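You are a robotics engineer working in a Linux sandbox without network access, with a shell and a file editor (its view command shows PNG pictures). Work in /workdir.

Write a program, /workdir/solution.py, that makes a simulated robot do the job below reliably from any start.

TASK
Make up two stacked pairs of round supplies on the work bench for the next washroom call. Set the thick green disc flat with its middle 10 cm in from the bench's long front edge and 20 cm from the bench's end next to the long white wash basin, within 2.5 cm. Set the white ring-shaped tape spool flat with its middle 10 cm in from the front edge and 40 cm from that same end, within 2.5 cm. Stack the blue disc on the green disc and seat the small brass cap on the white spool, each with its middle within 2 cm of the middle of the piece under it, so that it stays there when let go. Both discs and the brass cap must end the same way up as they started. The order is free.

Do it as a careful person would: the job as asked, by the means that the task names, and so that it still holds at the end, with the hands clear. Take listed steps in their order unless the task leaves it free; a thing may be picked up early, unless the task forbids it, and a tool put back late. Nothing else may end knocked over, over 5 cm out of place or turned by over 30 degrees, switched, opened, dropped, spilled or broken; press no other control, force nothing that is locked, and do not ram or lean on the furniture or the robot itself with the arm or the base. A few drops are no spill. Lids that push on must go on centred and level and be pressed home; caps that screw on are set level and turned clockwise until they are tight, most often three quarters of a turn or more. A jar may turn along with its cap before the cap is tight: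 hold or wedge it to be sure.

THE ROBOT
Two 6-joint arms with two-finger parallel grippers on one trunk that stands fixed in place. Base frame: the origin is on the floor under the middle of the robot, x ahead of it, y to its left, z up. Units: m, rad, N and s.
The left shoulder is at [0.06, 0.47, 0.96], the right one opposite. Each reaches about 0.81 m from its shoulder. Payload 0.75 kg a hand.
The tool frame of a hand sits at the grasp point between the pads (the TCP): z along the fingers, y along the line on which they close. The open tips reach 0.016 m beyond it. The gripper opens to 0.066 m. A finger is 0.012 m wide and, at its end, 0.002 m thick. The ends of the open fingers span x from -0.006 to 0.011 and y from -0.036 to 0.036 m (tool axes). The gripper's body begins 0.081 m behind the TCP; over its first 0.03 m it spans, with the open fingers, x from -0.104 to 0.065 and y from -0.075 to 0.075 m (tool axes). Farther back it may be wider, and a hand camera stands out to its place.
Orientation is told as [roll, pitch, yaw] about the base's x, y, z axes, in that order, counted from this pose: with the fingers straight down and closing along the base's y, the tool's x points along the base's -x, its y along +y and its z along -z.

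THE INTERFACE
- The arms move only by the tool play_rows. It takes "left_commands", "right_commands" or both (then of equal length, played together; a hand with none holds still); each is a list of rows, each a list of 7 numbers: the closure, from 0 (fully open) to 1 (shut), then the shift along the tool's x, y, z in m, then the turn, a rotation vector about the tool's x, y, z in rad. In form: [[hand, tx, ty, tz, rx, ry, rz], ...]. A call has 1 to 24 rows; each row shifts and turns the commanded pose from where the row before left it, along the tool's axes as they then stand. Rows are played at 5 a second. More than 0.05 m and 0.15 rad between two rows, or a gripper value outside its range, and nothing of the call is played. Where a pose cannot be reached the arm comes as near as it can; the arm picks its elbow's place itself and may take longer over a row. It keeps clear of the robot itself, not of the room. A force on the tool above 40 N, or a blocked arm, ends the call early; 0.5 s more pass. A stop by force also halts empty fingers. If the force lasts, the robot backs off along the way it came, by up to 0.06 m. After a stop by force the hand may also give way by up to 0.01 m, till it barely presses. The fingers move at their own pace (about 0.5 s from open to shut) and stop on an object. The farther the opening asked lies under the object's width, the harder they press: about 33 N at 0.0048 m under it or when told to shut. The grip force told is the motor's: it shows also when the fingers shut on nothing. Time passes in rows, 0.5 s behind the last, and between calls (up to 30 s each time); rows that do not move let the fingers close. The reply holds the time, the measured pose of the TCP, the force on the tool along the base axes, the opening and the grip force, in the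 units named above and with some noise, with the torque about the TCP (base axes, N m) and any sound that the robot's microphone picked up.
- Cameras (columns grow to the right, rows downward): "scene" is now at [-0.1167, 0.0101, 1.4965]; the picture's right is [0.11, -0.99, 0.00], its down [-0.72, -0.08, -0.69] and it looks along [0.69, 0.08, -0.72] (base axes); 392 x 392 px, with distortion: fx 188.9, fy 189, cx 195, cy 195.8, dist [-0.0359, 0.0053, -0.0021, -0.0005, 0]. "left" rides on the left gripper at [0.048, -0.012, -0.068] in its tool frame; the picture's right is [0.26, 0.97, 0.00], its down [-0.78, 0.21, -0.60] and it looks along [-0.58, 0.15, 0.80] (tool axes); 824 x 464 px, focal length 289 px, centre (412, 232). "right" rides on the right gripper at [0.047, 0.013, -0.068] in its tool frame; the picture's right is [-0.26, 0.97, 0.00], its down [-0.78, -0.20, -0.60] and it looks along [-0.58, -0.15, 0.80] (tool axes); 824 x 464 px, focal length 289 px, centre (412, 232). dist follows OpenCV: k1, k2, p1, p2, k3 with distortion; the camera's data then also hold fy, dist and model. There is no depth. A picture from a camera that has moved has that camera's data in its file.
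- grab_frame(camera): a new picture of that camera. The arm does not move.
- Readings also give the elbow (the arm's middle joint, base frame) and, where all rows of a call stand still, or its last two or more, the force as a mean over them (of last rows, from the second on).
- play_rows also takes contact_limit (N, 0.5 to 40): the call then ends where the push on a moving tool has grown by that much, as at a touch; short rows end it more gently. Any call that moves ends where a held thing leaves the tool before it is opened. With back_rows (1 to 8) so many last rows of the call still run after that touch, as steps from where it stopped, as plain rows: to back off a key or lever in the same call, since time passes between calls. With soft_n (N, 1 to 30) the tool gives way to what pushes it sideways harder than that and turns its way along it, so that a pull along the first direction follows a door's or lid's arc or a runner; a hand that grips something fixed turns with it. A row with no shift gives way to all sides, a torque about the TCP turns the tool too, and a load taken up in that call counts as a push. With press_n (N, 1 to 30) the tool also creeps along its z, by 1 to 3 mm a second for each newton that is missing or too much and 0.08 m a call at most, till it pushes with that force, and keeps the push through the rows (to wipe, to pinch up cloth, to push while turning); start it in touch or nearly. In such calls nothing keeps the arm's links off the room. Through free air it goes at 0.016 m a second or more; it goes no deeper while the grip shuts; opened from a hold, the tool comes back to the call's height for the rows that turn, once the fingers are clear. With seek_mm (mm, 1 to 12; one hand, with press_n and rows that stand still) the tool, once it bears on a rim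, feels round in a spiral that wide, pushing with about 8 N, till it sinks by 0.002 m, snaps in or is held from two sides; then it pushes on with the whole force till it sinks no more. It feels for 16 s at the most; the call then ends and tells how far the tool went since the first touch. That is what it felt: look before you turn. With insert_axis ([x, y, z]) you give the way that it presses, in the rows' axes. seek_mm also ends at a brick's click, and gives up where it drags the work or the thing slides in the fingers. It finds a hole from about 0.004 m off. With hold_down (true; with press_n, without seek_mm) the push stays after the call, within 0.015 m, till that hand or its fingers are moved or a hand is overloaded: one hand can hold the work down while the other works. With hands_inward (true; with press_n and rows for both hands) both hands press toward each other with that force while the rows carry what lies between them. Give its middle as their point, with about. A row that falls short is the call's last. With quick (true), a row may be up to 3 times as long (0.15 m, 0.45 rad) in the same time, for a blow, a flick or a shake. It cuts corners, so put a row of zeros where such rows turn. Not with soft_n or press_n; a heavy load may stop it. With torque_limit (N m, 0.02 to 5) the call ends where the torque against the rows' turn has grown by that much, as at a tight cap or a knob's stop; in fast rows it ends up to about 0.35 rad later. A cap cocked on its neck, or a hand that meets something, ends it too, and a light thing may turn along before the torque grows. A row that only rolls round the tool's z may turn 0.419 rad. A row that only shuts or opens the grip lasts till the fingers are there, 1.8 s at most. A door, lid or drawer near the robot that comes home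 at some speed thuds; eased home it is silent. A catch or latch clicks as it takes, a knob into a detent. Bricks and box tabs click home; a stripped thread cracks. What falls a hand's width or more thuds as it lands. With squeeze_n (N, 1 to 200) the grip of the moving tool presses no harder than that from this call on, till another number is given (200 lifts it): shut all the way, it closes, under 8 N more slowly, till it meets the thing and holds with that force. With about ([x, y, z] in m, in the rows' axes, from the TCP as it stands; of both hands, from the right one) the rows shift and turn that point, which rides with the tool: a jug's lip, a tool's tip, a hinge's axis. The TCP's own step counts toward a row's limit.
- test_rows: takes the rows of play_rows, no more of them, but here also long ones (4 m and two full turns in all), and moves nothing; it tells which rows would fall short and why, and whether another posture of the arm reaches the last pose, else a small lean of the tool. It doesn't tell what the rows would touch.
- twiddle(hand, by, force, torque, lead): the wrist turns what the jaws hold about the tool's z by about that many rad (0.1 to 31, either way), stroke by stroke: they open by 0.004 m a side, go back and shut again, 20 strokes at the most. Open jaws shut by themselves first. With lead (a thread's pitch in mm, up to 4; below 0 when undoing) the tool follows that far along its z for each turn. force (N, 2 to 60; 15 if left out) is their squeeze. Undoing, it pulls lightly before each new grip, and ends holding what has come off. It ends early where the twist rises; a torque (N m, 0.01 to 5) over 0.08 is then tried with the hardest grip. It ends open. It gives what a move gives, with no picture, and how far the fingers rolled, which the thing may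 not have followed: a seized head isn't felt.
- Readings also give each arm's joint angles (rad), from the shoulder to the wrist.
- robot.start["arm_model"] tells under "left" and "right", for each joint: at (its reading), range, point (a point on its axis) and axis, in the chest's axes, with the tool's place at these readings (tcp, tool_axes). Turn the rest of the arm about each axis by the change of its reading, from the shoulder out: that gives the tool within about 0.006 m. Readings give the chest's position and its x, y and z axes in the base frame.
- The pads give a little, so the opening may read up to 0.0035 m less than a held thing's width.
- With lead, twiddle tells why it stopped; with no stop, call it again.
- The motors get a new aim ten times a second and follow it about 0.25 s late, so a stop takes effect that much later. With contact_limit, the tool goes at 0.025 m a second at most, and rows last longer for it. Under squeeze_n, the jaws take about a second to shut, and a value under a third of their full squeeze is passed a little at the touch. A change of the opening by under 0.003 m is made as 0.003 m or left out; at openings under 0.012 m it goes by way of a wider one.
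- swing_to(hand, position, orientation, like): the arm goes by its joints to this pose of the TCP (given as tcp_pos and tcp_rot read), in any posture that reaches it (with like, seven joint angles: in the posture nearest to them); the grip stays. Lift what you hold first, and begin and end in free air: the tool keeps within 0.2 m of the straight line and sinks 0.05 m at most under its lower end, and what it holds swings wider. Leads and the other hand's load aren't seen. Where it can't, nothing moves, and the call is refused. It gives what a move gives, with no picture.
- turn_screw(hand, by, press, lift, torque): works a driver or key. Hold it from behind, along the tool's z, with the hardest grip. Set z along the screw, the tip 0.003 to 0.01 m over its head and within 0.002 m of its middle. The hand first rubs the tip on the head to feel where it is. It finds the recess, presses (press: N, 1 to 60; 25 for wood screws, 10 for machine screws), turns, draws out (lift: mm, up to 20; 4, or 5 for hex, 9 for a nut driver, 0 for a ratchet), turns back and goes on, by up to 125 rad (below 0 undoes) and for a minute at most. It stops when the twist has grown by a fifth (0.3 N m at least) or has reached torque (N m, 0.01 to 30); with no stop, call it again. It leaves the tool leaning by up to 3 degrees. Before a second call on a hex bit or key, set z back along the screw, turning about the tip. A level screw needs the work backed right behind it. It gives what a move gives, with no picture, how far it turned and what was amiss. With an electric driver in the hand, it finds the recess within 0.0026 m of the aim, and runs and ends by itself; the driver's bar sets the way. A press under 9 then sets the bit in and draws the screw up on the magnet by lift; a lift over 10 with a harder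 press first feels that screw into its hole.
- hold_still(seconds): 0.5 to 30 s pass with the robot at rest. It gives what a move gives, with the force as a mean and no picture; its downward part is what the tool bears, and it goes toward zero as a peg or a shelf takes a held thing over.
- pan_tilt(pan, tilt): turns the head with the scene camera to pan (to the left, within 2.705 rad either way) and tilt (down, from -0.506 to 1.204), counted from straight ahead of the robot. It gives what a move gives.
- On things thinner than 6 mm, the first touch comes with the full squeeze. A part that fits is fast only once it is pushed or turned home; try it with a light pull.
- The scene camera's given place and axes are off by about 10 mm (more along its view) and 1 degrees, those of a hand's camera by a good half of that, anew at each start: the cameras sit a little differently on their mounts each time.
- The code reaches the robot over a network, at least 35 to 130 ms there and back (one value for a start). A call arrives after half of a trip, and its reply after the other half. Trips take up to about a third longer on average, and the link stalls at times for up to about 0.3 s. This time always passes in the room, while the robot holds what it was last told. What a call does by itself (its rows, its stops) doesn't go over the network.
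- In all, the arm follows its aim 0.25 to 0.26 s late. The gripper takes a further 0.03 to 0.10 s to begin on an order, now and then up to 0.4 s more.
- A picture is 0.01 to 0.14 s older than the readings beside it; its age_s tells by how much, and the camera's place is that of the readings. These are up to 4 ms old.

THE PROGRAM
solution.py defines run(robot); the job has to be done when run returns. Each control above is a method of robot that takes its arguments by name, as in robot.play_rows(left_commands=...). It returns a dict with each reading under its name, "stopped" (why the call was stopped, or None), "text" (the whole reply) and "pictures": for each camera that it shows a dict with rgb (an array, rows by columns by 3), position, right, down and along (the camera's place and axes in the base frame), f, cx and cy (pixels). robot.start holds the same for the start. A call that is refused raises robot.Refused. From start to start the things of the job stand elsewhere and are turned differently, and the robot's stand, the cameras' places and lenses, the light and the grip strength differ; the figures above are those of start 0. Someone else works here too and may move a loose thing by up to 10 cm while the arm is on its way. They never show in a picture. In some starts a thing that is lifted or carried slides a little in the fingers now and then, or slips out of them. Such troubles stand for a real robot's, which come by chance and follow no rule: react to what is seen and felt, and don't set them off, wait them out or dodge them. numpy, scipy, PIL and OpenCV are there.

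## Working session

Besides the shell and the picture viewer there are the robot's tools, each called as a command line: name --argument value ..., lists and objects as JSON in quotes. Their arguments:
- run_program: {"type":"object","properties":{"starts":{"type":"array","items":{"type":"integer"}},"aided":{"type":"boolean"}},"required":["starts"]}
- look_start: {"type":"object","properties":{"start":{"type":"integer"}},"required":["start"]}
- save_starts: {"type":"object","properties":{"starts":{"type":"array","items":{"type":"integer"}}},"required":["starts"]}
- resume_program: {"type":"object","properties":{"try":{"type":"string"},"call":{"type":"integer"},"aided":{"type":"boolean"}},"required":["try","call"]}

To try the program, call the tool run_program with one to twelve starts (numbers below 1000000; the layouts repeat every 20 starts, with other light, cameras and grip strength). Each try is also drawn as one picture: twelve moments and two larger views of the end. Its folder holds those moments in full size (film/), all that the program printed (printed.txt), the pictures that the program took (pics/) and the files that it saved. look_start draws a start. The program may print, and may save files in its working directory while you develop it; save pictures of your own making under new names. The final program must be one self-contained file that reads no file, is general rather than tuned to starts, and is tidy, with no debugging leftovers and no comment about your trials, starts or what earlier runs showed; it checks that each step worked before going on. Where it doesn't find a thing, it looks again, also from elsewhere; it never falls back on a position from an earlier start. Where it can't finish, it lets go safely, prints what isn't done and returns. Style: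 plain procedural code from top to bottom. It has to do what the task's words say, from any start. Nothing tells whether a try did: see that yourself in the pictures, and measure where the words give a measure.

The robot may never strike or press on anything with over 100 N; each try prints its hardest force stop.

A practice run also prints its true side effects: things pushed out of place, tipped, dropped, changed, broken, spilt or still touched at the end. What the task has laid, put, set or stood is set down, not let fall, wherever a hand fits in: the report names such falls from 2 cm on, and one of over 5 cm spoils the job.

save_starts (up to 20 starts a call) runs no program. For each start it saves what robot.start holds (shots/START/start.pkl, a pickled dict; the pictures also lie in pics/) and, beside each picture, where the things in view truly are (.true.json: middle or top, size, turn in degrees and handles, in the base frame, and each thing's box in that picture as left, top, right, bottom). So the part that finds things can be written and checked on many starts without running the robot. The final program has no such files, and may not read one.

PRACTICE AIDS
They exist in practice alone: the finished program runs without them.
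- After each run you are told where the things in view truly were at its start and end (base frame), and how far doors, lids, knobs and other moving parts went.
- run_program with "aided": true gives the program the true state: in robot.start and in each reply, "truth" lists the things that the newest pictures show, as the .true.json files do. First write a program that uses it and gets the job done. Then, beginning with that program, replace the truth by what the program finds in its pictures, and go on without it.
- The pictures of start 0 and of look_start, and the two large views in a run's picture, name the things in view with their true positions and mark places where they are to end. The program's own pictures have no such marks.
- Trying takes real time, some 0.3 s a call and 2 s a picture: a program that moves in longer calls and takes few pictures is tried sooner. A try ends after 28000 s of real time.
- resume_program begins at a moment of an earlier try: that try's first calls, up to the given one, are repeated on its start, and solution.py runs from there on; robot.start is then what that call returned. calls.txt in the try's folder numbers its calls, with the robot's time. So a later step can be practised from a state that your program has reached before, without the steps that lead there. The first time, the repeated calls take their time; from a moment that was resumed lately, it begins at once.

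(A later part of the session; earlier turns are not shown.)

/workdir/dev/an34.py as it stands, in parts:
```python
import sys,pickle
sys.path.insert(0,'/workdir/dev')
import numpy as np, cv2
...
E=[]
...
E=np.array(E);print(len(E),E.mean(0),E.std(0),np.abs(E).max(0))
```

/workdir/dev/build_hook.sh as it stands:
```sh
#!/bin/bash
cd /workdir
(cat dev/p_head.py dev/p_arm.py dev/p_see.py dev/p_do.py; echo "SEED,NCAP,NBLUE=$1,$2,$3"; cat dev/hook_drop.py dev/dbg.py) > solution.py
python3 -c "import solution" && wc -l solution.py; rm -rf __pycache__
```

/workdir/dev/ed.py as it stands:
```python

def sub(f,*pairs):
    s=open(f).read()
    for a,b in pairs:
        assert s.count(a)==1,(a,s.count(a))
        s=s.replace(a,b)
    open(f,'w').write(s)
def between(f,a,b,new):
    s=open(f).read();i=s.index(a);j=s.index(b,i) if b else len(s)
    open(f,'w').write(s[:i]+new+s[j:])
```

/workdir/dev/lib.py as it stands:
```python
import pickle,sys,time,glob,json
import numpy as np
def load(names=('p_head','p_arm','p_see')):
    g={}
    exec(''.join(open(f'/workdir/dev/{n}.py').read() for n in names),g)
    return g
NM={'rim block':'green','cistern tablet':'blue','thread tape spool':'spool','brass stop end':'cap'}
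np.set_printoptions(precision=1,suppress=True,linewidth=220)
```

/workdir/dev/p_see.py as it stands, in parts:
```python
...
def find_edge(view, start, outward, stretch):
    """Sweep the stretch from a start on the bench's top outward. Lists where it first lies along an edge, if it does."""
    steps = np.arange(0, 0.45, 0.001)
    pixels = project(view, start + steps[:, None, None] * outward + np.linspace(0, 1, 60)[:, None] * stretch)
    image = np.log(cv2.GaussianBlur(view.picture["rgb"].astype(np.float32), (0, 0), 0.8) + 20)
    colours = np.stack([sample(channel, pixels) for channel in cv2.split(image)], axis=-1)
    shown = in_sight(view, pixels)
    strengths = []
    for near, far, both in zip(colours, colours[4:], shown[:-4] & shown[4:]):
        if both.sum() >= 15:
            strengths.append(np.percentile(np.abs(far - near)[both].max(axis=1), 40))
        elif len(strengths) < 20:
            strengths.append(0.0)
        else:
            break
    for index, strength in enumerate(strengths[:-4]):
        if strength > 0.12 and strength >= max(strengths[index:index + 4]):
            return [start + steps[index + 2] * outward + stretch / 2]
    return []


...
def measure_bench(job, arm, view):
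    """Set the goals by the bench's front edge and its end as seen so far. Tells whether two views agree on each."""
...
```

View /tmp/a.png

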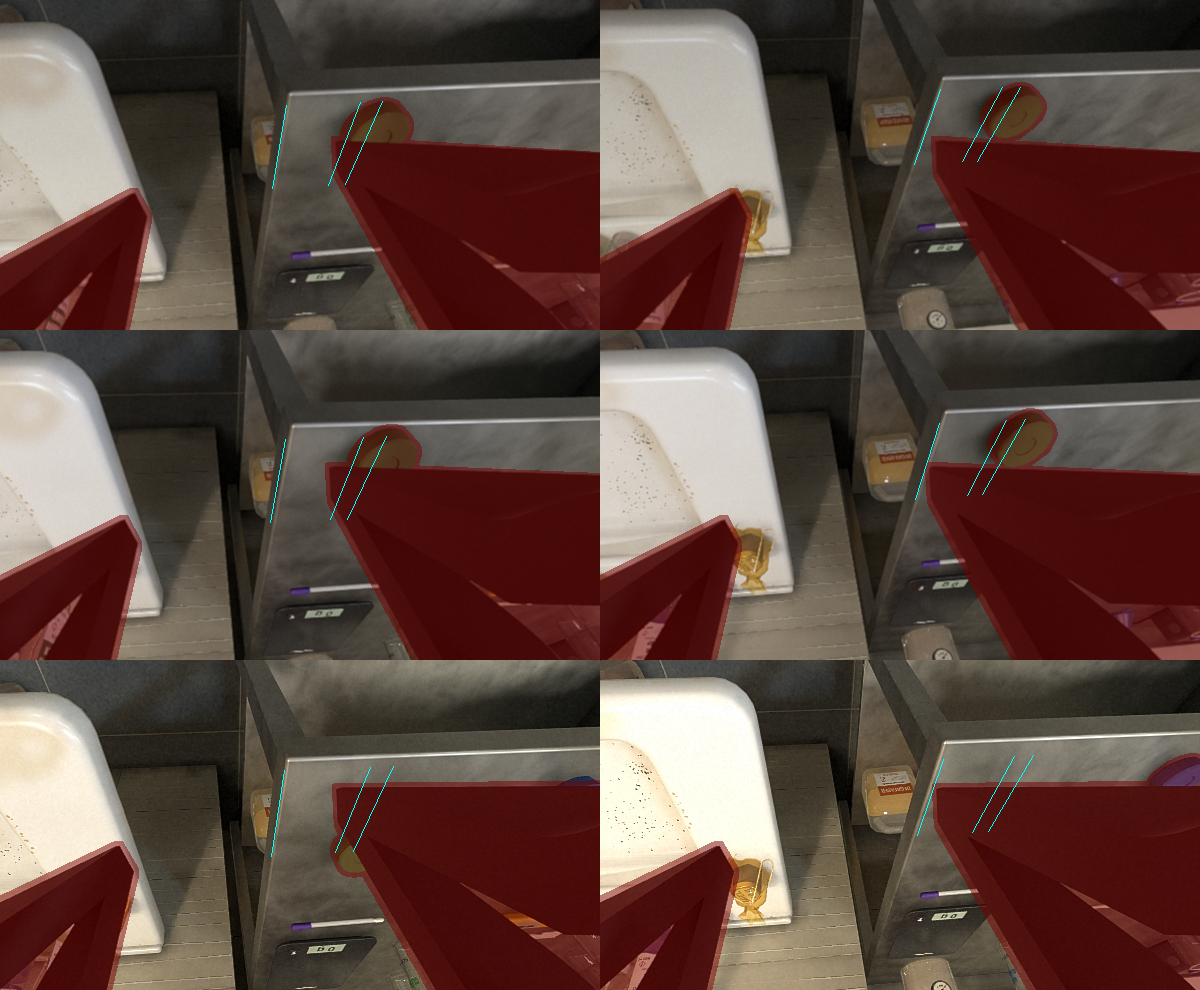

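```bash
cd /workdir; cat > /tmp/e4.py <<'E'
import sys;sys.path.insert(0,'/workdir/dev')
from ed import sub,between
sub('/workdir/dev/p_see.py',
('''    strengths = []
    for near, far, both in zip(colours, colours[4:], shown[:-4] & shown[4:]):
        if both.sum() >= 15:
            strengths.append(np.percentile(np.abs(far - near)[both].max(axis=1), 40))
        elif len(strengths) < 20:
            strengths.append(0.0)
        else:
            break
''','''    strengths = [np.percentile(np.abs(far - near)[both].max(axis=1), 40) if both.sum() >= 15 else 0.0
                 for near, far, both in zip(colours, colours[4:], shown[:-4] & shown[4:])]
'''))
E
cp dev/p_see.py /tmp/p_see_break.py; python3 /tmp/e4.py; cat > dev/an38.py <<'E'
import sys,pickle
sys.path.insert(0,'/workdir/dev')
import numpy as np, cv2
from lib import load
from types import SimpleNamespace
S=SimpleNamespace(**load())
D=pickle.load(open('/tmp/overviews.pkl','rb'))
F={};E={}
for run,end,views in D:
    job=SimpleNamespace(front_points=[],end_points=[],goals={})
    for i,(h,v,places) in enumerate(views):
        job.places=places;v.hidden=v.hidden.astype(np.float32);a,b=len(job.front_points),len(job.end_points)
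        S.measure_bench(job,SimpleNamespace(hand=h),v)
        F.setdefault(i,[]).append(job.front_points[-1][0]*1e3-500 if len(job.front_points)>a else np.nan)
        if h=='right': E.setdefault(i,[]).append((job.end_points[-1][1]-end)*1e3 if len(job.end_points)>b else np.nan)
for n,X in(('front',F),('end',E)):
    for i,x in X.items(): x=np.array(x);print(n,i,len(x),'none',np.isnan(x).sum(),np.nanpercentile(x,[0,5,50,95,100]))
E
python3 dev/an38.py; python3 dev/an34.py | tail -8
```

```text
front 0 93 none 0 [-3.6 -1.5  4.6  9.1 10.9]
front 1 93 none 0 [-5.6 -1.3  1.7  7.7 11.3]
front 2 93 none 0 [-4.  -1.7  4.8  9.8 10.7]
front 3 93 none 0 [-2.1 -1.2  1.2  6.2  6.9]
front 4 13 none 0 [-4.6 -1.   4.9  8.6  9.1]
front 5 12 none 0 [-0.3 -0.1  5.2  9.9 10.6]
end 1 93 none 0 [-7.1 -3.5  2.4  6.1  8.5]
end 3 93 none 0 [-6.6 -5.6 -1.5  1.7  2.6]
end 5 12 none 0 [-9.  -8.5  7.5 13.6 15.5]
/023_start13 True 3 [-3.6 11.3 -2.6 -1.6] [ 6.2 -1. ] [ 3.1  3.6 -1.4  3.5]
s/023_start4 True 3 [ 9.3 -5.4  9.  -0.2] [5.4 1.9] [-0.5  2.7  5.   2.6]
NONE /028_start10 0 [] []
030_start101 True 3 [ 8.   4.  10.3  3.3] [ 2.4 -3.4] [ 4.6 -0.9  6.9 -0.9]
030_start105 True 3 [7.6 4.3 2.5 0.5] [ 8.5 -0.5] [2.4 3.7 4.1 3.7]
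030_start108 True 3 [7.1 9.1 7.1 3.1] [-1.1 -3.1] [ 6.2 -2.2  6.7 -2.2]
031_start115 True 3 [ 5.1  1.1  9.9 -0.1] [-2.7 -4.1] [ 1.6 -3.9  4.7 -3.9]
93 [ 2.6 -0.2  3.5 -0.2] [1.8 2.7 2.  2.7] [7.2 6.6 8.  6.6]
```

```bash
cd /workdir; dev/build_hook.sh 7 0 2
```

```text
1459 solution.py
```

run_program --starts '[1,4,6,8,11,13,15,2]' --aided true

```text
start 1: the program ran to its end; ended at 313 s after 209 calls; force stops 8, the hardest at 40 N; side effects: tablet0 tipped; picture: runs/034_start1/film.png
truly, at the start (base frame, m): rim block middle [0.635, -0.219, 0.871], turned 86.0 degrees; thread tape spool middle [0.578, 0.376, 0.867], turned -173.0 degrees; cistern tablet middle [0.603, -0.042, 0.869], turned -118.0 degrees; brass stop end middle [0.603, 0.239, 0.869], turned 93.0 degrees
truly, at the end (base frame, m): rim block middle [0.592, -0.111, 0.871], turned 97.0 degrees; thread tape spool middle [0.578, 0.376, 0.867], turned -173.0 degrees; cistern tablet middle [0.592, -0.112, 0.891], turned 66.0 degrees; brass stop end middle [0.603, 0.239, 0.869], turned 93.0 degrees
truly, parts that move: floor cleaner trigger turns from 0 (shut) to 20 (open) degrees: -0 at the start, -0 to -0 on the way, -0 at the end; kitchen scale tare button slides from 0 (shut) to 2 (open) mm: -0 at the start, -0 to -0 on the way, -0 at the end; glass cleaner trigger turns from 0 (shut) to 20 (open) degrees: -0 at the start, -0 to -0 on the way, -0 at the end; sprayer relief button slides from 0 (shut) to 4 (open) mm: -0 at the start, -0 to -0 on the way, -0 at the end
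DROP blue [28.2 12.4  0. ]
Note: the blue disc slipped out of the right hand.
DROP blue [33.6  7.1  0. ]
Note: the blue disc slipped out of the right hand.
Note: the blue disc has tipped.
Both stacks are in place.

start 4: the program ran to its end; ended at 321 s after 204 calls; force stops 2, the hardest at 40 N; side effects: none; picture: runs/034_start4/film.png
truly, at the start (base frame, m): rim block middle [0.53, -0.173, 0.871], turned -141.0 degrees; thread tape spool middle [0.563, 0.418, 0.867], turned 44.0 degrees; cistern tablet middle [0.617, 0.024, 0.869], turned -22.0 degrees; brass stop end middle [0.583, 0.311, 0.869], turned 19.0 degrees; hygiene swab middle [0.76, -0.143, 0.865], turned 180.0 degrees
truly, at the end (base frame, m): rim block middle [0.598, -0.058, 0.871], turned -136.0 degrees; thread tape spool middle [0.563, 0.418, 0.867], turned 44.0 degrees; cistern tablet middle [0.598, -0.058, 0.891], turned -80.0 degrees
truly, parts that move: kitchen scale tare button slides from 0 (shut) to 2 (open) mm: -0 at the start, -0 to -0 on the way, -0 at the end; floor cleaner trigger turns from 0 (shut) to 20 (open) degrees: -0 at the start, -0 to -0 on the way, -0 at the end; glass cleaner trigger turns from 0 (shut) to 20 (open) degrees: -0 at the start, -0 to -0 on the way, -0 at the end; sprayer relief button slides from 0 (shut) to 4 (open) mm: -0 at the start, -0 to -0 on the way, -0 at the end
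DROP blue [-29.7   6.2   0. ]
Note: the blue disc slipped out of the right hand.
DROP blue [-11.3  32.9   0. ]
Note: the blue disc slipped out of the right hand.
Both stacks are in place.

start 6: the program ran to its end; ended at 367 s after 219 calls; force stops 0; side effects: none; picture: runs/034_start6/film.png
truly, at the start (base frame, m): rim block middle [0.651, -0.147, 0.871], turned 32.0 degrees; thread tape spool middle [0.572, 0.341, 0.867], turned 94.0 degrees; cistern tablet middle [0.535, 0.161, 0.869], turned -39.0 degrees; brass stop end middle [0.55, 0.276, 0.869], turned -30.0 degrees
truly, at the end (base frame, m): rim block middle [0.6, -0.059, 0.871], turned 41.0 degrees; thread tape spool middle [0.572, 0.341, 0.867], turned 94.0 degrees; cistern tablet middle [0.602, -0.059, 0.891], turned -45.0 degrees; brass stop end middle [0.55, 0.276, 0.869], turned -30.0 degrees
truly, parts that move: kitchen scale tare button slides from 0 (shut) to 2 (open) mm: -0 at the start, -0 to -0 on the way, -0 at the end; floor cleaner trigger turns from 0 (shut) to 20 (open) degrees: -0 at the start, -0 to -0 on the way, -0 at the end; glass cleaner trigger turns from 0 (shut) to 20 (open) degrees: -0 at the start, -0 to -0 on the way, -0 at the end; sprayer relief button slides from 0 (shut) to 4 (open) mm: -0 at the start, -0 to -0 on the way, -0 at the end
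DROP blue [ 32.5 -11.5   0. ]
Note: the blue disc slipped out of the right hand.
DROP blue [-28.2  18.4   0. ]
Note: the blue disc slipped out of the right hand.
Note: the blue disc has tipped.
Note: the blue disc has tipped.
Both stacks are in place.

start 8: the program ran to its end; ended at 281 s after 181 calls; force stops 2, the hardest at 40 N; side effects: tablet0 tipped; picture: runs/034_start8/film.png
truly, at the start (base frame, m): rim block middle [0.646, -0.194, 0.871], turned 2.0 degrees; thread tape spool middle [0.583, 0.262, 0.867], turned 116.0 degrees; cistern tablet middle [0.66, -0.005, 0.869], turned 18.0 degrees; brass stop end middle [0.568, 0.144, 0.869], turned 99.0 degrees
truly, at the end (base frame, m): rim block middle [0.596, -0.108, 0.871], turned 12.0 degrees; thread tape spool middle [0.583, 0.262, 0.867], turned 116.0 degrees; cistern tablet middle [0.597, -0.108, 0.891], turned -28.0 degrees; brass stop end middle [0.568, 0.144, 0.869], turned 99.0 degrees
truly, parts that move: floor cleaner trigger turns from 0 (shut) to 20 (open) degrees: -0 at the start, -0 to -0 on the way, -0 at the end; kitchen scale tare button slides from 0 (shut) to 2 (open) mm: -0 at the start, -0 to -0 on the way, -0 at the end; glass cleaner trigger turns from 0 (shut) to 20 (open) degrees: -0 at the start, -0 to -0 on the way, -0 at the end
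DROP blue [27.3 -9.6  0. ]
Note: the blue disc slipped out of the right hand.
Note: the blue disc has tipped.
DROP blue [-15.9 -30.5   0. ]
Note: the blue disc slipped out of the right hand.
Both stacks are in place.

start 11: the program ran to its end; ended at 341 s after 209 calls; force stops 0; side effects: none; picture: runs/034_start11/film.png
truly, at the start (base frame, m): rim block middle [0.536, -0.174, 0.871], turned 99.0 degrees; thread tape spool middle [0.577, 0.373, 0.867], turned -62.0 degrees; cistern tablet middle [0.678, 0.056, 0.869], turned -30.0 degrees; brass stop end middle [0.57, 0.28, 0.869], turned -168.0 degrees
truly, at the end (base frame, m): rim block middle [0.603, -0.068, 0.871], turned 104.0 degrees; thread tape spool middle [0.577, 0.373, 0.867], turned -62.0 degrees; cistern tablet middle [0.603, -0.068, 0.891], turned -135.0 degrees; brass stop end middle [0.57, 0.28, 0.869], turned -168.0 degrees
truly, parts that move: kitchen scale tare button slides from 0 (shut) to 2 (open) mm: -0 at the start, -0 to -0 on the way, -0 at the end; floor cleaner trigger turns from 0 (shut) to 20 (open) degrees: -0 at the start, -0 to -0 on the way, -0 at the end; glass cleaner trigger turns from 0 (shut) to 20 (open) degrees: -0 at the start, -0 to -0 on the way, -0 at the end
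DROP blue [-32.4   8.3   0. ]
Note: the blue disc slipped out of the right hand.
DROP blue [ 27.3 -12.9   0. ]
Note: the blue disc slipped out of the right hand.
Note: the blue disc has tipped.
Note: the blue disc has tipped.
Both stacks are in place.

start 13: the program ran to its end; ended at 249 s after 161 calls; force stops 0; side effects: none; picture: runs/034_start13/film.png
truly, at the start (base frame, m): rim block middle [0.6, -0.166, 0.871], turned -58.0 degrees; thread tape spool middle [0.569, 0.253, 0.867], turned -80.0 degrees; cistern tablet middle [0.549, 0.029, 0.869], turned 106.0 degrees; brass stop end middle [0.552, 0.14, 0.869], turned 177.0 degrees
truly, at the end (base frame, m): rim block middle [0.607, -0.064, 0.871], turned -50.0 degrees; thread tape spool middle [0.569, 0.253, 0.867], turned -80.0 degrees; cistern tablet middle [0.607, -0.063, 0.891], turned 58.0 degrees; brass stop end middle [0.552, 0.14, 0.869], turned 177.0 degrees
truly, parts that move: kitchen scale tare button slides from 0 (shut) to 2 (open) mm: -0 at the start, -0 to -0 on the way, -0 at the end; floor cleaner trigger turns from 0 (shut) to 20 (open) degrees: -0 at the start, -0 to -0 on the way, -0 at the end; glass cleaner trigger turns from 0 (shut) to 20 (open) degrees: -0 at the start, -0 to -0 on the way, -0 at the end
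DROP blue [16.4 24.2  0. ]
Note: the blue disc slipped out of the right hand.
DROP blue [-29.7 -11.3   0. ]
Note: the blue disc slipped out of the right hand.
Both stacks are in place.

start 15: the program ran to its end; ended at 227 s after 151 calls; force stops 0; side effects: tablet0 tipped; picture: runs/034_start15/film.png
truly, at the start (base frame, m): rim block middle [0.558, -0.205, 0.871], turned 71.0 degrees; thread tape spool middle [0.551, 0.333, 0.867], turned -134.0 degrees; cistern tablet middle [0.57, 0.02, 0.869], turned 166.0 degrees; brass stop end middle [0.545, 0.166, 0.869], turned 8.0 degrees
truly, at the end (base frame, m): rim block middle [0.599, -0.108, 0.871], turned 76.0 degrees; thread tape spool middle [0.551, 0.333, 0.867], turned -134.0 degrees; cistern tablet middle [0.6, -0.107, 0.891], turned -116.0 degrees; brass stop end middle [0.545, 0.166, 0.869], turned 8.0 degrees
truly, parts that move: floor cleaner trigger turns from 0 (shut) to 20 (open) degrees: -0 at the start, -0 to -0 on the way, -0 at the end; kitchen scale tare button slides from 0 (shut) to 2 (open) mm: -0 at the start, -0 to -0 on the way, -0 at the end; glass cleaner trigger turns from 0 (shut) to 20 (open) degrees: -0 at the start, -0 to -0 on the way, -0 at the end
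DROP blue [-18.3  24.4   0. ]
Note: the blue disc slipped out of the right hand.
DROP blue [ 12.  -26.3   0. ]
Note: the blue disc slipped out of the right hand.
Note: the blue disc has tipped.
Both stacks are in place.

start 2: the program ran to its end; ended at 159 s after 105 calls; force stops 0; side effects: tablet0 tipped; tablet0 on the floor; tablet0 was dropped, not set down; picture: runs/034_start2/film.png
truly, at the start (base frame, m): rim block middle [0.653, -0.339, 0.871], turned -1.0 degrees; thread tape spool middle [0.581, 0.205, 0.867], turned 88.0 degrees; cistern tablet middle [0.53, -0.207, 0.869], turned 130.0 degrees; brass stop end middle [0.552, 0.092, 0.869], turned 133.0 degrees
truly, at the end (base frame, m): rim block middle [0.599, -0.157, 0.871], turned 17.0 degrees; thread tape spool middle [0.581, 0.205, 0.867], turned 88.0 degrees; brass stop end middle [0.552, 0.092, 0.869], turned 133.0 degrees
truly, parts that move: floor cleaner trigger turns from 0 (shut) to 20 (open) degrees: -0 at the start, -0 to -0 on the way, -0 at the end; kitchen scale tare button slides from 0 (shut) to 2 (open) mm: -0 at the start, -0 to -0 on the way, -0 at the end; glass cleaner trigger turns from 0 (shut) to 20 (open) degrees: -0 at the start, -0 to -0 on the way, -0 at the end
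DROP blue [ 23.5 -20.6   0. ]
Note: the blue disc slipped out of the right hand.
DROP blue [-32.8   1.5   0. ]
Note: the blue disc slipped out of the right hand.
Not in place: blue.
```

```bash
cd /workdir; ls; ls dev; wc -l dev/p_*.py; ls runs | tail -20
```

```text
dev
pics
runs
shots
solution.py
start0
an1.py
an10.py
an11.py
an12.py
an13.py
an14.py
an15.py
an16.py
an17.py
an18.py
an19.py
an2.py
an20.py
an21.py
an22.py
an23.py
an24.py
an25.py
an26.py
an27.py
an28.py
an29.py
an3.py
an30.py
an31.py
an32.py
an33.py
an34.py
an35.py
an36.py
an37.py
an38.py
an4.py
an5.py
an6.py
an7.py
an8.py
an9.py
bak1
bak2
bak3
bak4
bak5
build.sh
build_hook.sh
build_with.sh
dbg.py
ed.py
evalsee.py
explore1.py
explore2.py
explore3.py
explore4.py
explore5.py
explore6.py
faces.py
hook_drag.py
hook_drop.py
hook_far.py
kin.py
lib.py
mont.py
p_arm.py
p_do.py
p_head.py
p_see.py
show.py
v0.pkl
v1.pkl
vis0.py
  209 dev/p_arm.py
  611 dev/p_do.py
  103 dev/p_head.py
  453 dev/p_see.py
 1376 total
032_start122
032_start129
032_start131
032_start133
032_start135
032_start138
033_start0
033_start10
033_start14
033_start17
033_start3
033_start5
034_start1
034_start11
034_start13
034_start15
034_start2
034_start4
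034_start6
034_start8
```

```bash
cd /workdir; cat dev/p_head.py dev/p_arm.py
```

```text
"""Stack the blue disc on the green disc and the brass cap on the white spool, at their places on the bench.

A piece's place is the middle of its underside, in the base frame. Units: m, rad, N, pixels.
"""
from itertools import product
from types import SimpleNamespace

import cv2
import numpy as np
from scipy import ndimage
from scipy.spatial.transform import Rotation

HANDS = ("left", "right")
AHEAD, LEFT, UP = np.eye(3)
FINGERS_DOWN = np.diag([-1.0, 1.0, -1.0])
JOINTS = [0, 1, 3, 4, 5, 6]
SHOULDER, ELBOW = 1, 2
FULL_OPENING = 0.066
TIP = 0.016
SQUEEZE = 20
SKID = 0.0015
MOST_STRETCH = 0.996
PLAIN_POSTURE = [0.0, -0.4, 0.0, 1.8, 0.0, 1.35, 0.0]

# The pieces, upper ones first.
#   width, tip_gap: how wide it is between the fingers, and how high their tips go over its underside
#   hole, dimpled: the radius of a hole through it, and whether a dimple marks its top
#   cuts, bleed: values of its likeness map that set it off from the bench, and how far its colour spreads
#   leans, steady: by how much it may be tipped after a fall, and how far off level its axis may be on its side
#   shapes: the outlines it may show, each made of convex parts, each of rings (radius, height, corners, yaw)
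PIECES = {
    "cap": SimpleNamespace(
        label="brass cap", radius=0.013, height=0.019, width=0.020, tip_gap=0.009, hole=0, dimpled=False,
        cuts=[0.2], bleed=0.0, leans=[0.8, 1.6, 2.4, 3.0], steady=0.53,
        shapes=[[[(0.0129, 0, 6, yaw), (0.0129, 0.008, 6, yaw)], [(0.0099, 0.008), (0.0099, 0.0186)]]
                for yaw in (0, 0.52)]),
    "blue": SimpleNamespace(
        label="blue disc", radius=0.022, height=0.018, width=0.043, tip_gap=0.005, hole=0, dimpled=True,
        cuts=[0.2], bleed=0.45, leans=[0.6, 1.4], steady=0.2,
        shapes=[[[(0.0197, 0), (0.0216, 0.0019), (0.0216, 0.0155), (0.0193, 0.018)]]]),
    "spool": SimpleNamespace(
        label="white spool", radius=0.022, height=0.0145, width=0.043, tip_gap=0.0035, hole=0.0115, dimpled=False,
        cuts=[0.65, 0.78, 0.9, 1.02], bleed=0.2, leans=[0.6], steady=0.2,
        shapes=[[[(0.0216, 0.0115), (0.0187, 0.0145)]],
                [[(0.0187, 0), (0.0216, 0.003), (0.0216, 0.0115), (0.0187, 0.0145)]]]),
    "green": SimpleNamespace(
        label="green disc", radius=0.026, height=0.022, width=0.051, tip_gap=0.006, hole=0, dimpled=True,
        cuts=[0.13], bleed=0.45, leans=[0.6, 1.4], steady=0.2,
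        shapes=[[[(0.0237, 0), (0.0255, 0.0018), (0.0255, 0.019), (0.0227, 0.022)]]]),
}

# The stacks: lower piece, upper piece, and how far from the basin's end of the bench they are to stand.
STACKS = (("green", "blue", 0.20), ("spool", "cap", 0.40))
FROM_FRONT = 0.10

# Where the hands look over the bench from, as hand, position and tilt; the first two always, the rest at need.
VIEWPOINTS = (("left", (0.40, 0.24, 1.10), 0.45), ("right", (0.42, -0.22, 1.06), 0.40),
              ("left", (0.44, 0.10, 1.04), 0.45), ("right", (0.44, -0.32, 1.04), 0.30),
              ("right", (0.42, -0.39, 1.08), 0.35), ("left", (0.44, 0.36, 1.04), 0.45),
              ("right", (0.44, -0.08, 1.04), 0.45),
              ("left", (0.48, 0.22, 1.06), 0.60), ("right", (0.48, -0.20, 1.06), 0.60))


class Trouble(Exception):
    """A step did not work out."""


# ---------------------------------------------------------------- geometry

def turn(vector):
    return cv2.Rodrigues(np.asarray(vector, float))[0]


def turn_vector(matrix):
    return Rotation.from_matrix(matrix).as_rotvec()


def tool_axes(tilt, yaw):
    """The tool's axes with the fingers leaning by tilt from straight down, toward the bearing yaw."""
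    return turn([0, 0, yaw]) @ turn([0, -tilt, 0]) @ FINGERS_DOWN


def flat_distance(a, b):
    return float(np.hypot(a[0] - b[0], a[1] - b[1]))


def heading(yaw):
    return np.array([np.cos(yaw), np.sin(yaw), 0.0])


def circle(radius, height, corners=32, yaw=0.0):
    angles = yaw + np.arange(corners) * 2 * np.pi / corners
    return np.c_[radius * np.cos(angles), radius * np.sin(angles), np.full(corners, height)]


def read_pose(reading, hand):
    axes = Rotation.from_euler("xyz", reading[hand + "_tcp_rot"]).as_matrix() @ FINGERS_DOWN
    return np.array(reading[hand + "_tcp_pos"]), axes


def camera_axes(picture):
    return Rotation.from_matrix(np.c_[picture["right"], picture["down"], picture["along"]]).as_matrix()


# ---------------------------------------------------------------- the arms

def describe_arm(start, hand):
    """All that is kept about one arm: its chain, its hand camera and what is learnt about both."""
    model = start["arm_model"][hand]
    chest = np.array(start["chest axes"]).T
    points = np.array(model["point"])[JOINTS] @ chest.T + start["chest position"]
    spins = np.array(model["axis"])[JOINTS] @ chest.T
    tcp = chest @ model["tcp"] + start["chest position"]
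    position, axes = read_pose(start, hand)
    picture = start["pictures"][hand]
    eye, mount = axes.T @ (np.array(picture["position"]) - position), axes.T @ camera_axes(picture)
    upper, fore = points[2] - points[1], points[4] - points[2]
    bend = np.arccos(upper @ fore / np.linalg.norm(upper) / np.linalg.norm(fore))
    at = np.array(model["at"])[JOINTS]
    shoulder_end = model["range"][SHOULDER][1] - 0.002
    lowest = np.arctan2(upper[2], np.hypot(*upper[:2])) - (shoulder_end - at[SHOULDER]) + 0.006
    return SimpleNamespace(
        hand=hand, points=points, spins=spins / np.linalg.norm(spins, axis=1)[:, None], at=at, tcp=tcp,
        axes=chest @ Rotation.from_matrix(np.array(model["tool_axes"]).T).as_matrix(),
        shoulder=points[1], reach=np.linalg.norm(upper) + np.linalg.norm(fore), fore_length=np.linalg.norm(fore),
        hand_length=np.linalg.norm(tcp - points[4]), straight=at[ELBOW] - bend, shoulder_end=shoulder_end,
        lowest_elbow=np.linalg.norm(upper) * np.array([np.cos(lowest), np.sin(lowest)]),
        aim=(position, axes), closure=0.0, held=None, held_at=None, least_opening=0.0, level=None, resting=False,
        lag_rising=np.array([-0.003, 0.010, -0.008, -0.002, 0.000, -0.002]),
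        lag_falling=np.array([0.003, 0.046, 0.015, 0.002, 0.008, 0.002]),
        given_eye=eye, given_mount=mount, eye=eye, mount=mount, eye_match=0.0, twist=np.eye(3), twist_doubt=0.06)


def forward(arm, joints):
    """The tool's position, axes and Jacobian at these joint angles."""
    rotation, shift = np.eye(3), np.zeros(3)
    spins, points = [], []
    for spin, point, angle in zip(arm.spins, arm.points, joints - arm.at):
        spins.append(rotation @ spin)
        points.append(rotation @ point + shift)
        step = turn(spin * angle)
        shift = shift + rotation @ (point - step @ point)
        rotation = rotation @ step
    position = rotation @ arm.tcp + shift
    spins = np.array(spins)
    return position, rotation @ arm.axes, np.c_[np.cross(spins, position - np.array(points)), spins].T


def inverse(arm, position, axes, joints, still_shoulder=False):
    """The joint angles near the given ones for this pose; with a still shoulder the tool's pitch gives way."""
    joints = joints.copy()
    for _ in range(30):
        now, now_axes, jacobian = forward(arm, joints)
        error = np.r_[position - now, turn_vector(axes @ now_axes.T)]
        weights = np.r_[np.ones(3), np.full(3, 0.02 if still_shoulder else 0.3)]
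        jacobian = jacobian * weights[:, None]
        if still_shoulder:
            jacobian[:, SHOULDER] = 0
        step = np.linalg.solve(jacobian.T @ jacobian + 1e-6 * np.eye(6), jacobian.T @ (error * weights))
        step *= min(1.0, 0.2 / max(np.abs(step).max(), 1e-9))
        joints += step
        joints[ELBOW] = max(joints[ELBOW], arm.straight + 0.05)
        if np.abs(step).max() < 1e-4:
            break
    return joints


def wrist_of(arm, pose):
    """The wrist's place for this pose of the tool, counted from the shoulder."""
    return pose[0] - arm.hand_length * pose[1][:, 2] - arm.shoulder


def wrist_bend(arm, pose):
    """How far the tool points under the line of the forearm. Near zero the wrist flips over."""
    wrist = wrist_of(arm, pose)
    pitch = np.arctan2(wrist[2], np.hypot(*wrist[:2])) - np.arccos(min(1, np.linalg.norm(wrist) / arm.reach))
    return np.arcsin(pose[1][:, 2] @ (np.sin(pitch) * heading(np.arctan2(wrist[1], wrist[0])) - np.cos(pitch) * UP))


def within_reach(arm, pose):
    """The pose, drawn level toward the shoulder as far as the arm needs to get there."""
    wrist, (out, up) = wrist_of(arm, pose), arm.lowest_elbow
    farthest = min(np.sqrt((MOST_STRETCH * arm.reach) ** 2 - wrist[2] ** 2),
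                   out + np.sqrt(arm.fore_length ** 2 - min(0.0, wrist[2] - up) ** 2))
    return pose[0] - max(0.0, 1 - farthest / np.hypot(*wrist[:2])) * wrist * [1, 1, 0], pose[1]


def as_read(arm, pose):
    """What the readings tell when the tool truly has this pose."""
    return pose[0], arm.twist.T @ pose[1]


def joints_of(job, arm, pose):
    return inverse(arm, *pose, np.array(job.reading[arm.hand + "_joint angles"])[JOINTS])


def tcp_of(job, arm):
    return read_pose(job.reading, arm.hand)[0]


def opening_of(job, arm):
    return job.reading[arm.hand + "_opening"]


def rows_between(start, end, closure):
    shift, spin = end[0] - start[0], turn_vector(start[1].T @ end[1])
    count = int(max(np.linalg.norm(shift) / 0.045, np.linalg.norm(spin) / 0.14)) + 1
    return [[float(closure), *((start[1] @ turn(spin * i / count)).T @ shift / count).tolist(),
             *(spin / count).tolist()] for i in range(count)]


def play(job, arm, rows, end, **options):
    """Play rows that lead the commanded pose to end. Tells whether the robot got through them."""
    for first in range(0, len(rows), 24):
        job.reading = job.robot.play_rows(**{arm.hand + "_commands": rows[first:first + 24]}, **options)
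        if job.reading["stopped"] or "out of reach" in job.reading["text"]:
            arm.aim = read_pose(job.reading, arm.hand)
            return False
    arm.aim = end
    return True


def still_rows(arm, count):
    return [[float(arm.closure), 0, 0, 0, 0, 0, 0]] * count


def move_once(job, arm, target, step, trim, in_free_air=True):
    """Go straight to a pose as it is read, leading each joint by its friction lag. A trim spares the shoulder."""
    position, axes = read_pose(job.reading, arm.hand)
    joints = first = joints_of(job, arm, (position, axes))
    lag = joints - joints_of(job, arm, arm.aim)
    target = within_reach(arm, target)
    if trim:
        end = forward(arm, inverse(arm, *target, joints, still_shoulder=True))[:2]
        trim = np.linalg.norm(turn_vector(end[1].T @ target[1])) < 0.025
        target = end if trim else target
    way, spin = target[0] - position, turn_vector(axes.T @ target[1])
    count = int(max(np.linalg.norm(way) / step, np.linalg.norm(spin) / (5 * step))) + 1
    path = []
    for share in np.arange(1, count + 1) / count:
        ahead = inverse(arm, *within_reach(arm, (position + share * way, axes @ turn(spin * share))), joints, trim)
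        path += list(np.linspace(joints, ahead, int(abs(ahead - joints)[ELBOW] / (5 * step)) + 2)[1:])
        joints = ahead
    rows, aim, joints = [], arm.aim, first
    for index, ahead in enumerate(path):
        pull = np.clip((ahead - joints) / 0.003, -1, 1)
        lag = lag + np.abs(pull) * (np.where(pull > 0, arm.lag_rising, arm.lag_falling) - lag)
        for wanted in ([joints, ahead] if index == 0 and len(path) > 1 else [ahead]):
            command = wanted - lag
            command[SHOULDER] = min(command[SHOULDER], arm.shoulder_end)
            command[ELBOW] = max(command[ELBOW], arm.straight + 0.08)
            following = forward(arm, command)[:2]
            rows += rows_between(aim, following, arm.closure)
            aim = following
        joints = ahead
    through = play(job, arm, rows + still_rows(arm, 1), aim)
    if in_free_air and through:
        learn_lag(job, arm, first, pull)
    return through


def learn_lag(job, arm, before, pull):
    joints = joints_of(job, arm, read_pose(job.reading, arm.hand))
    lag = joints - joints_of(job, arm, arm.aim)
    slid = np.abs(joints - before) > 0.004
    rising = np.where(slid, pull > 0.9, lag < arm.lag_rising)
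    falling = np.where(slid, pull < -0.9, lag > arm.lag_falling)
    surprise = np.clip(rising * (lag - arm.lag_rising) + falling * (lag - arm.lag_falling), -0.02, 0.02)
    arm.lag_rising = arm.lag_rising + surprise * np.where(rising, 0.6, 0.2)
    arm.lag_falling = np.maximum(arm.lag_falling + surprise * np.where(falling, 0.6, 0.2), arm.lag_rising + 0.002)


def move(job, arm, pose, tolerance=0.012, step=0.025):
    """Bring the tool to a true pose along a straight line, and correct it till it is there or stays stuck."""
    arm.resting = False
    target = within_reach(arm, as_read(arm, pose))
    errors, lags = [np.linalg.norm(tcp_of(job, arm) - target[0])], []
    for _ in range(6):
        lags.append((arm.lag_rising, arm.lag_falling))
        through = move_once(job, arm, target, step, trim=errors[-1] < 0.012)
        check_grip(job, arm)
        errors.append(np.linalg.norm(tcp_of(job, arm) - target[0]))
        if errors[-1] < tolerance or (errors[-1] > 0.03 and through):
            break
        if len(errors) > 3 and np.ptp(errors[-4:]) < 0.001:
            arm.lag_rising, arm.lag_falling = lags[-3]
            relax(job, arm)
            break
    if errors[-1] > tolerance + 0.008:
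        raise Trouble(f"the {arm.hand} hand stays {errors[-1]:.3f} m off its way")


def relax(job, arm):
    """Command a pose at which the arm stays where it is without pushing."""
    joints = joints_of(job, arm, read_pose(job.reading, arm.hand))
    margin = (arm.lag_falling - arm.lag_rising) / 4
    lag = np.clip(joints - joints_of(job, arm, arm.aim), arm.lag_rising + margin, arm.lag_falling - margin)
    end = forward(arm, joints - lag)[:2]
    play(job, arm, rows_between(arm.aim, end, arm.closure), end)


def set_opening(job, arm, opening):
    arm.closure = max(0.0, 1 - opening / FULL_OPENING)
    play(job, arm, still_rows(arm, 4), arm.aim, squeeze_n=SQUEEZE)


def check_grip(job, arm):
    if arm.held and opening_of(job, arm) < arm.least_opening:
        name, arm.held = arm.held, None
        job.last_seen[name] = np.r_[tcp_of(job, arm)[:2], arm.level]
        job.set_down -= set(crowding(job, name, job.last_seen[name], 0.03))
        raise Trouble(f"the {PIECES[name].label} slipped out of the {arm.hand} hand")
```

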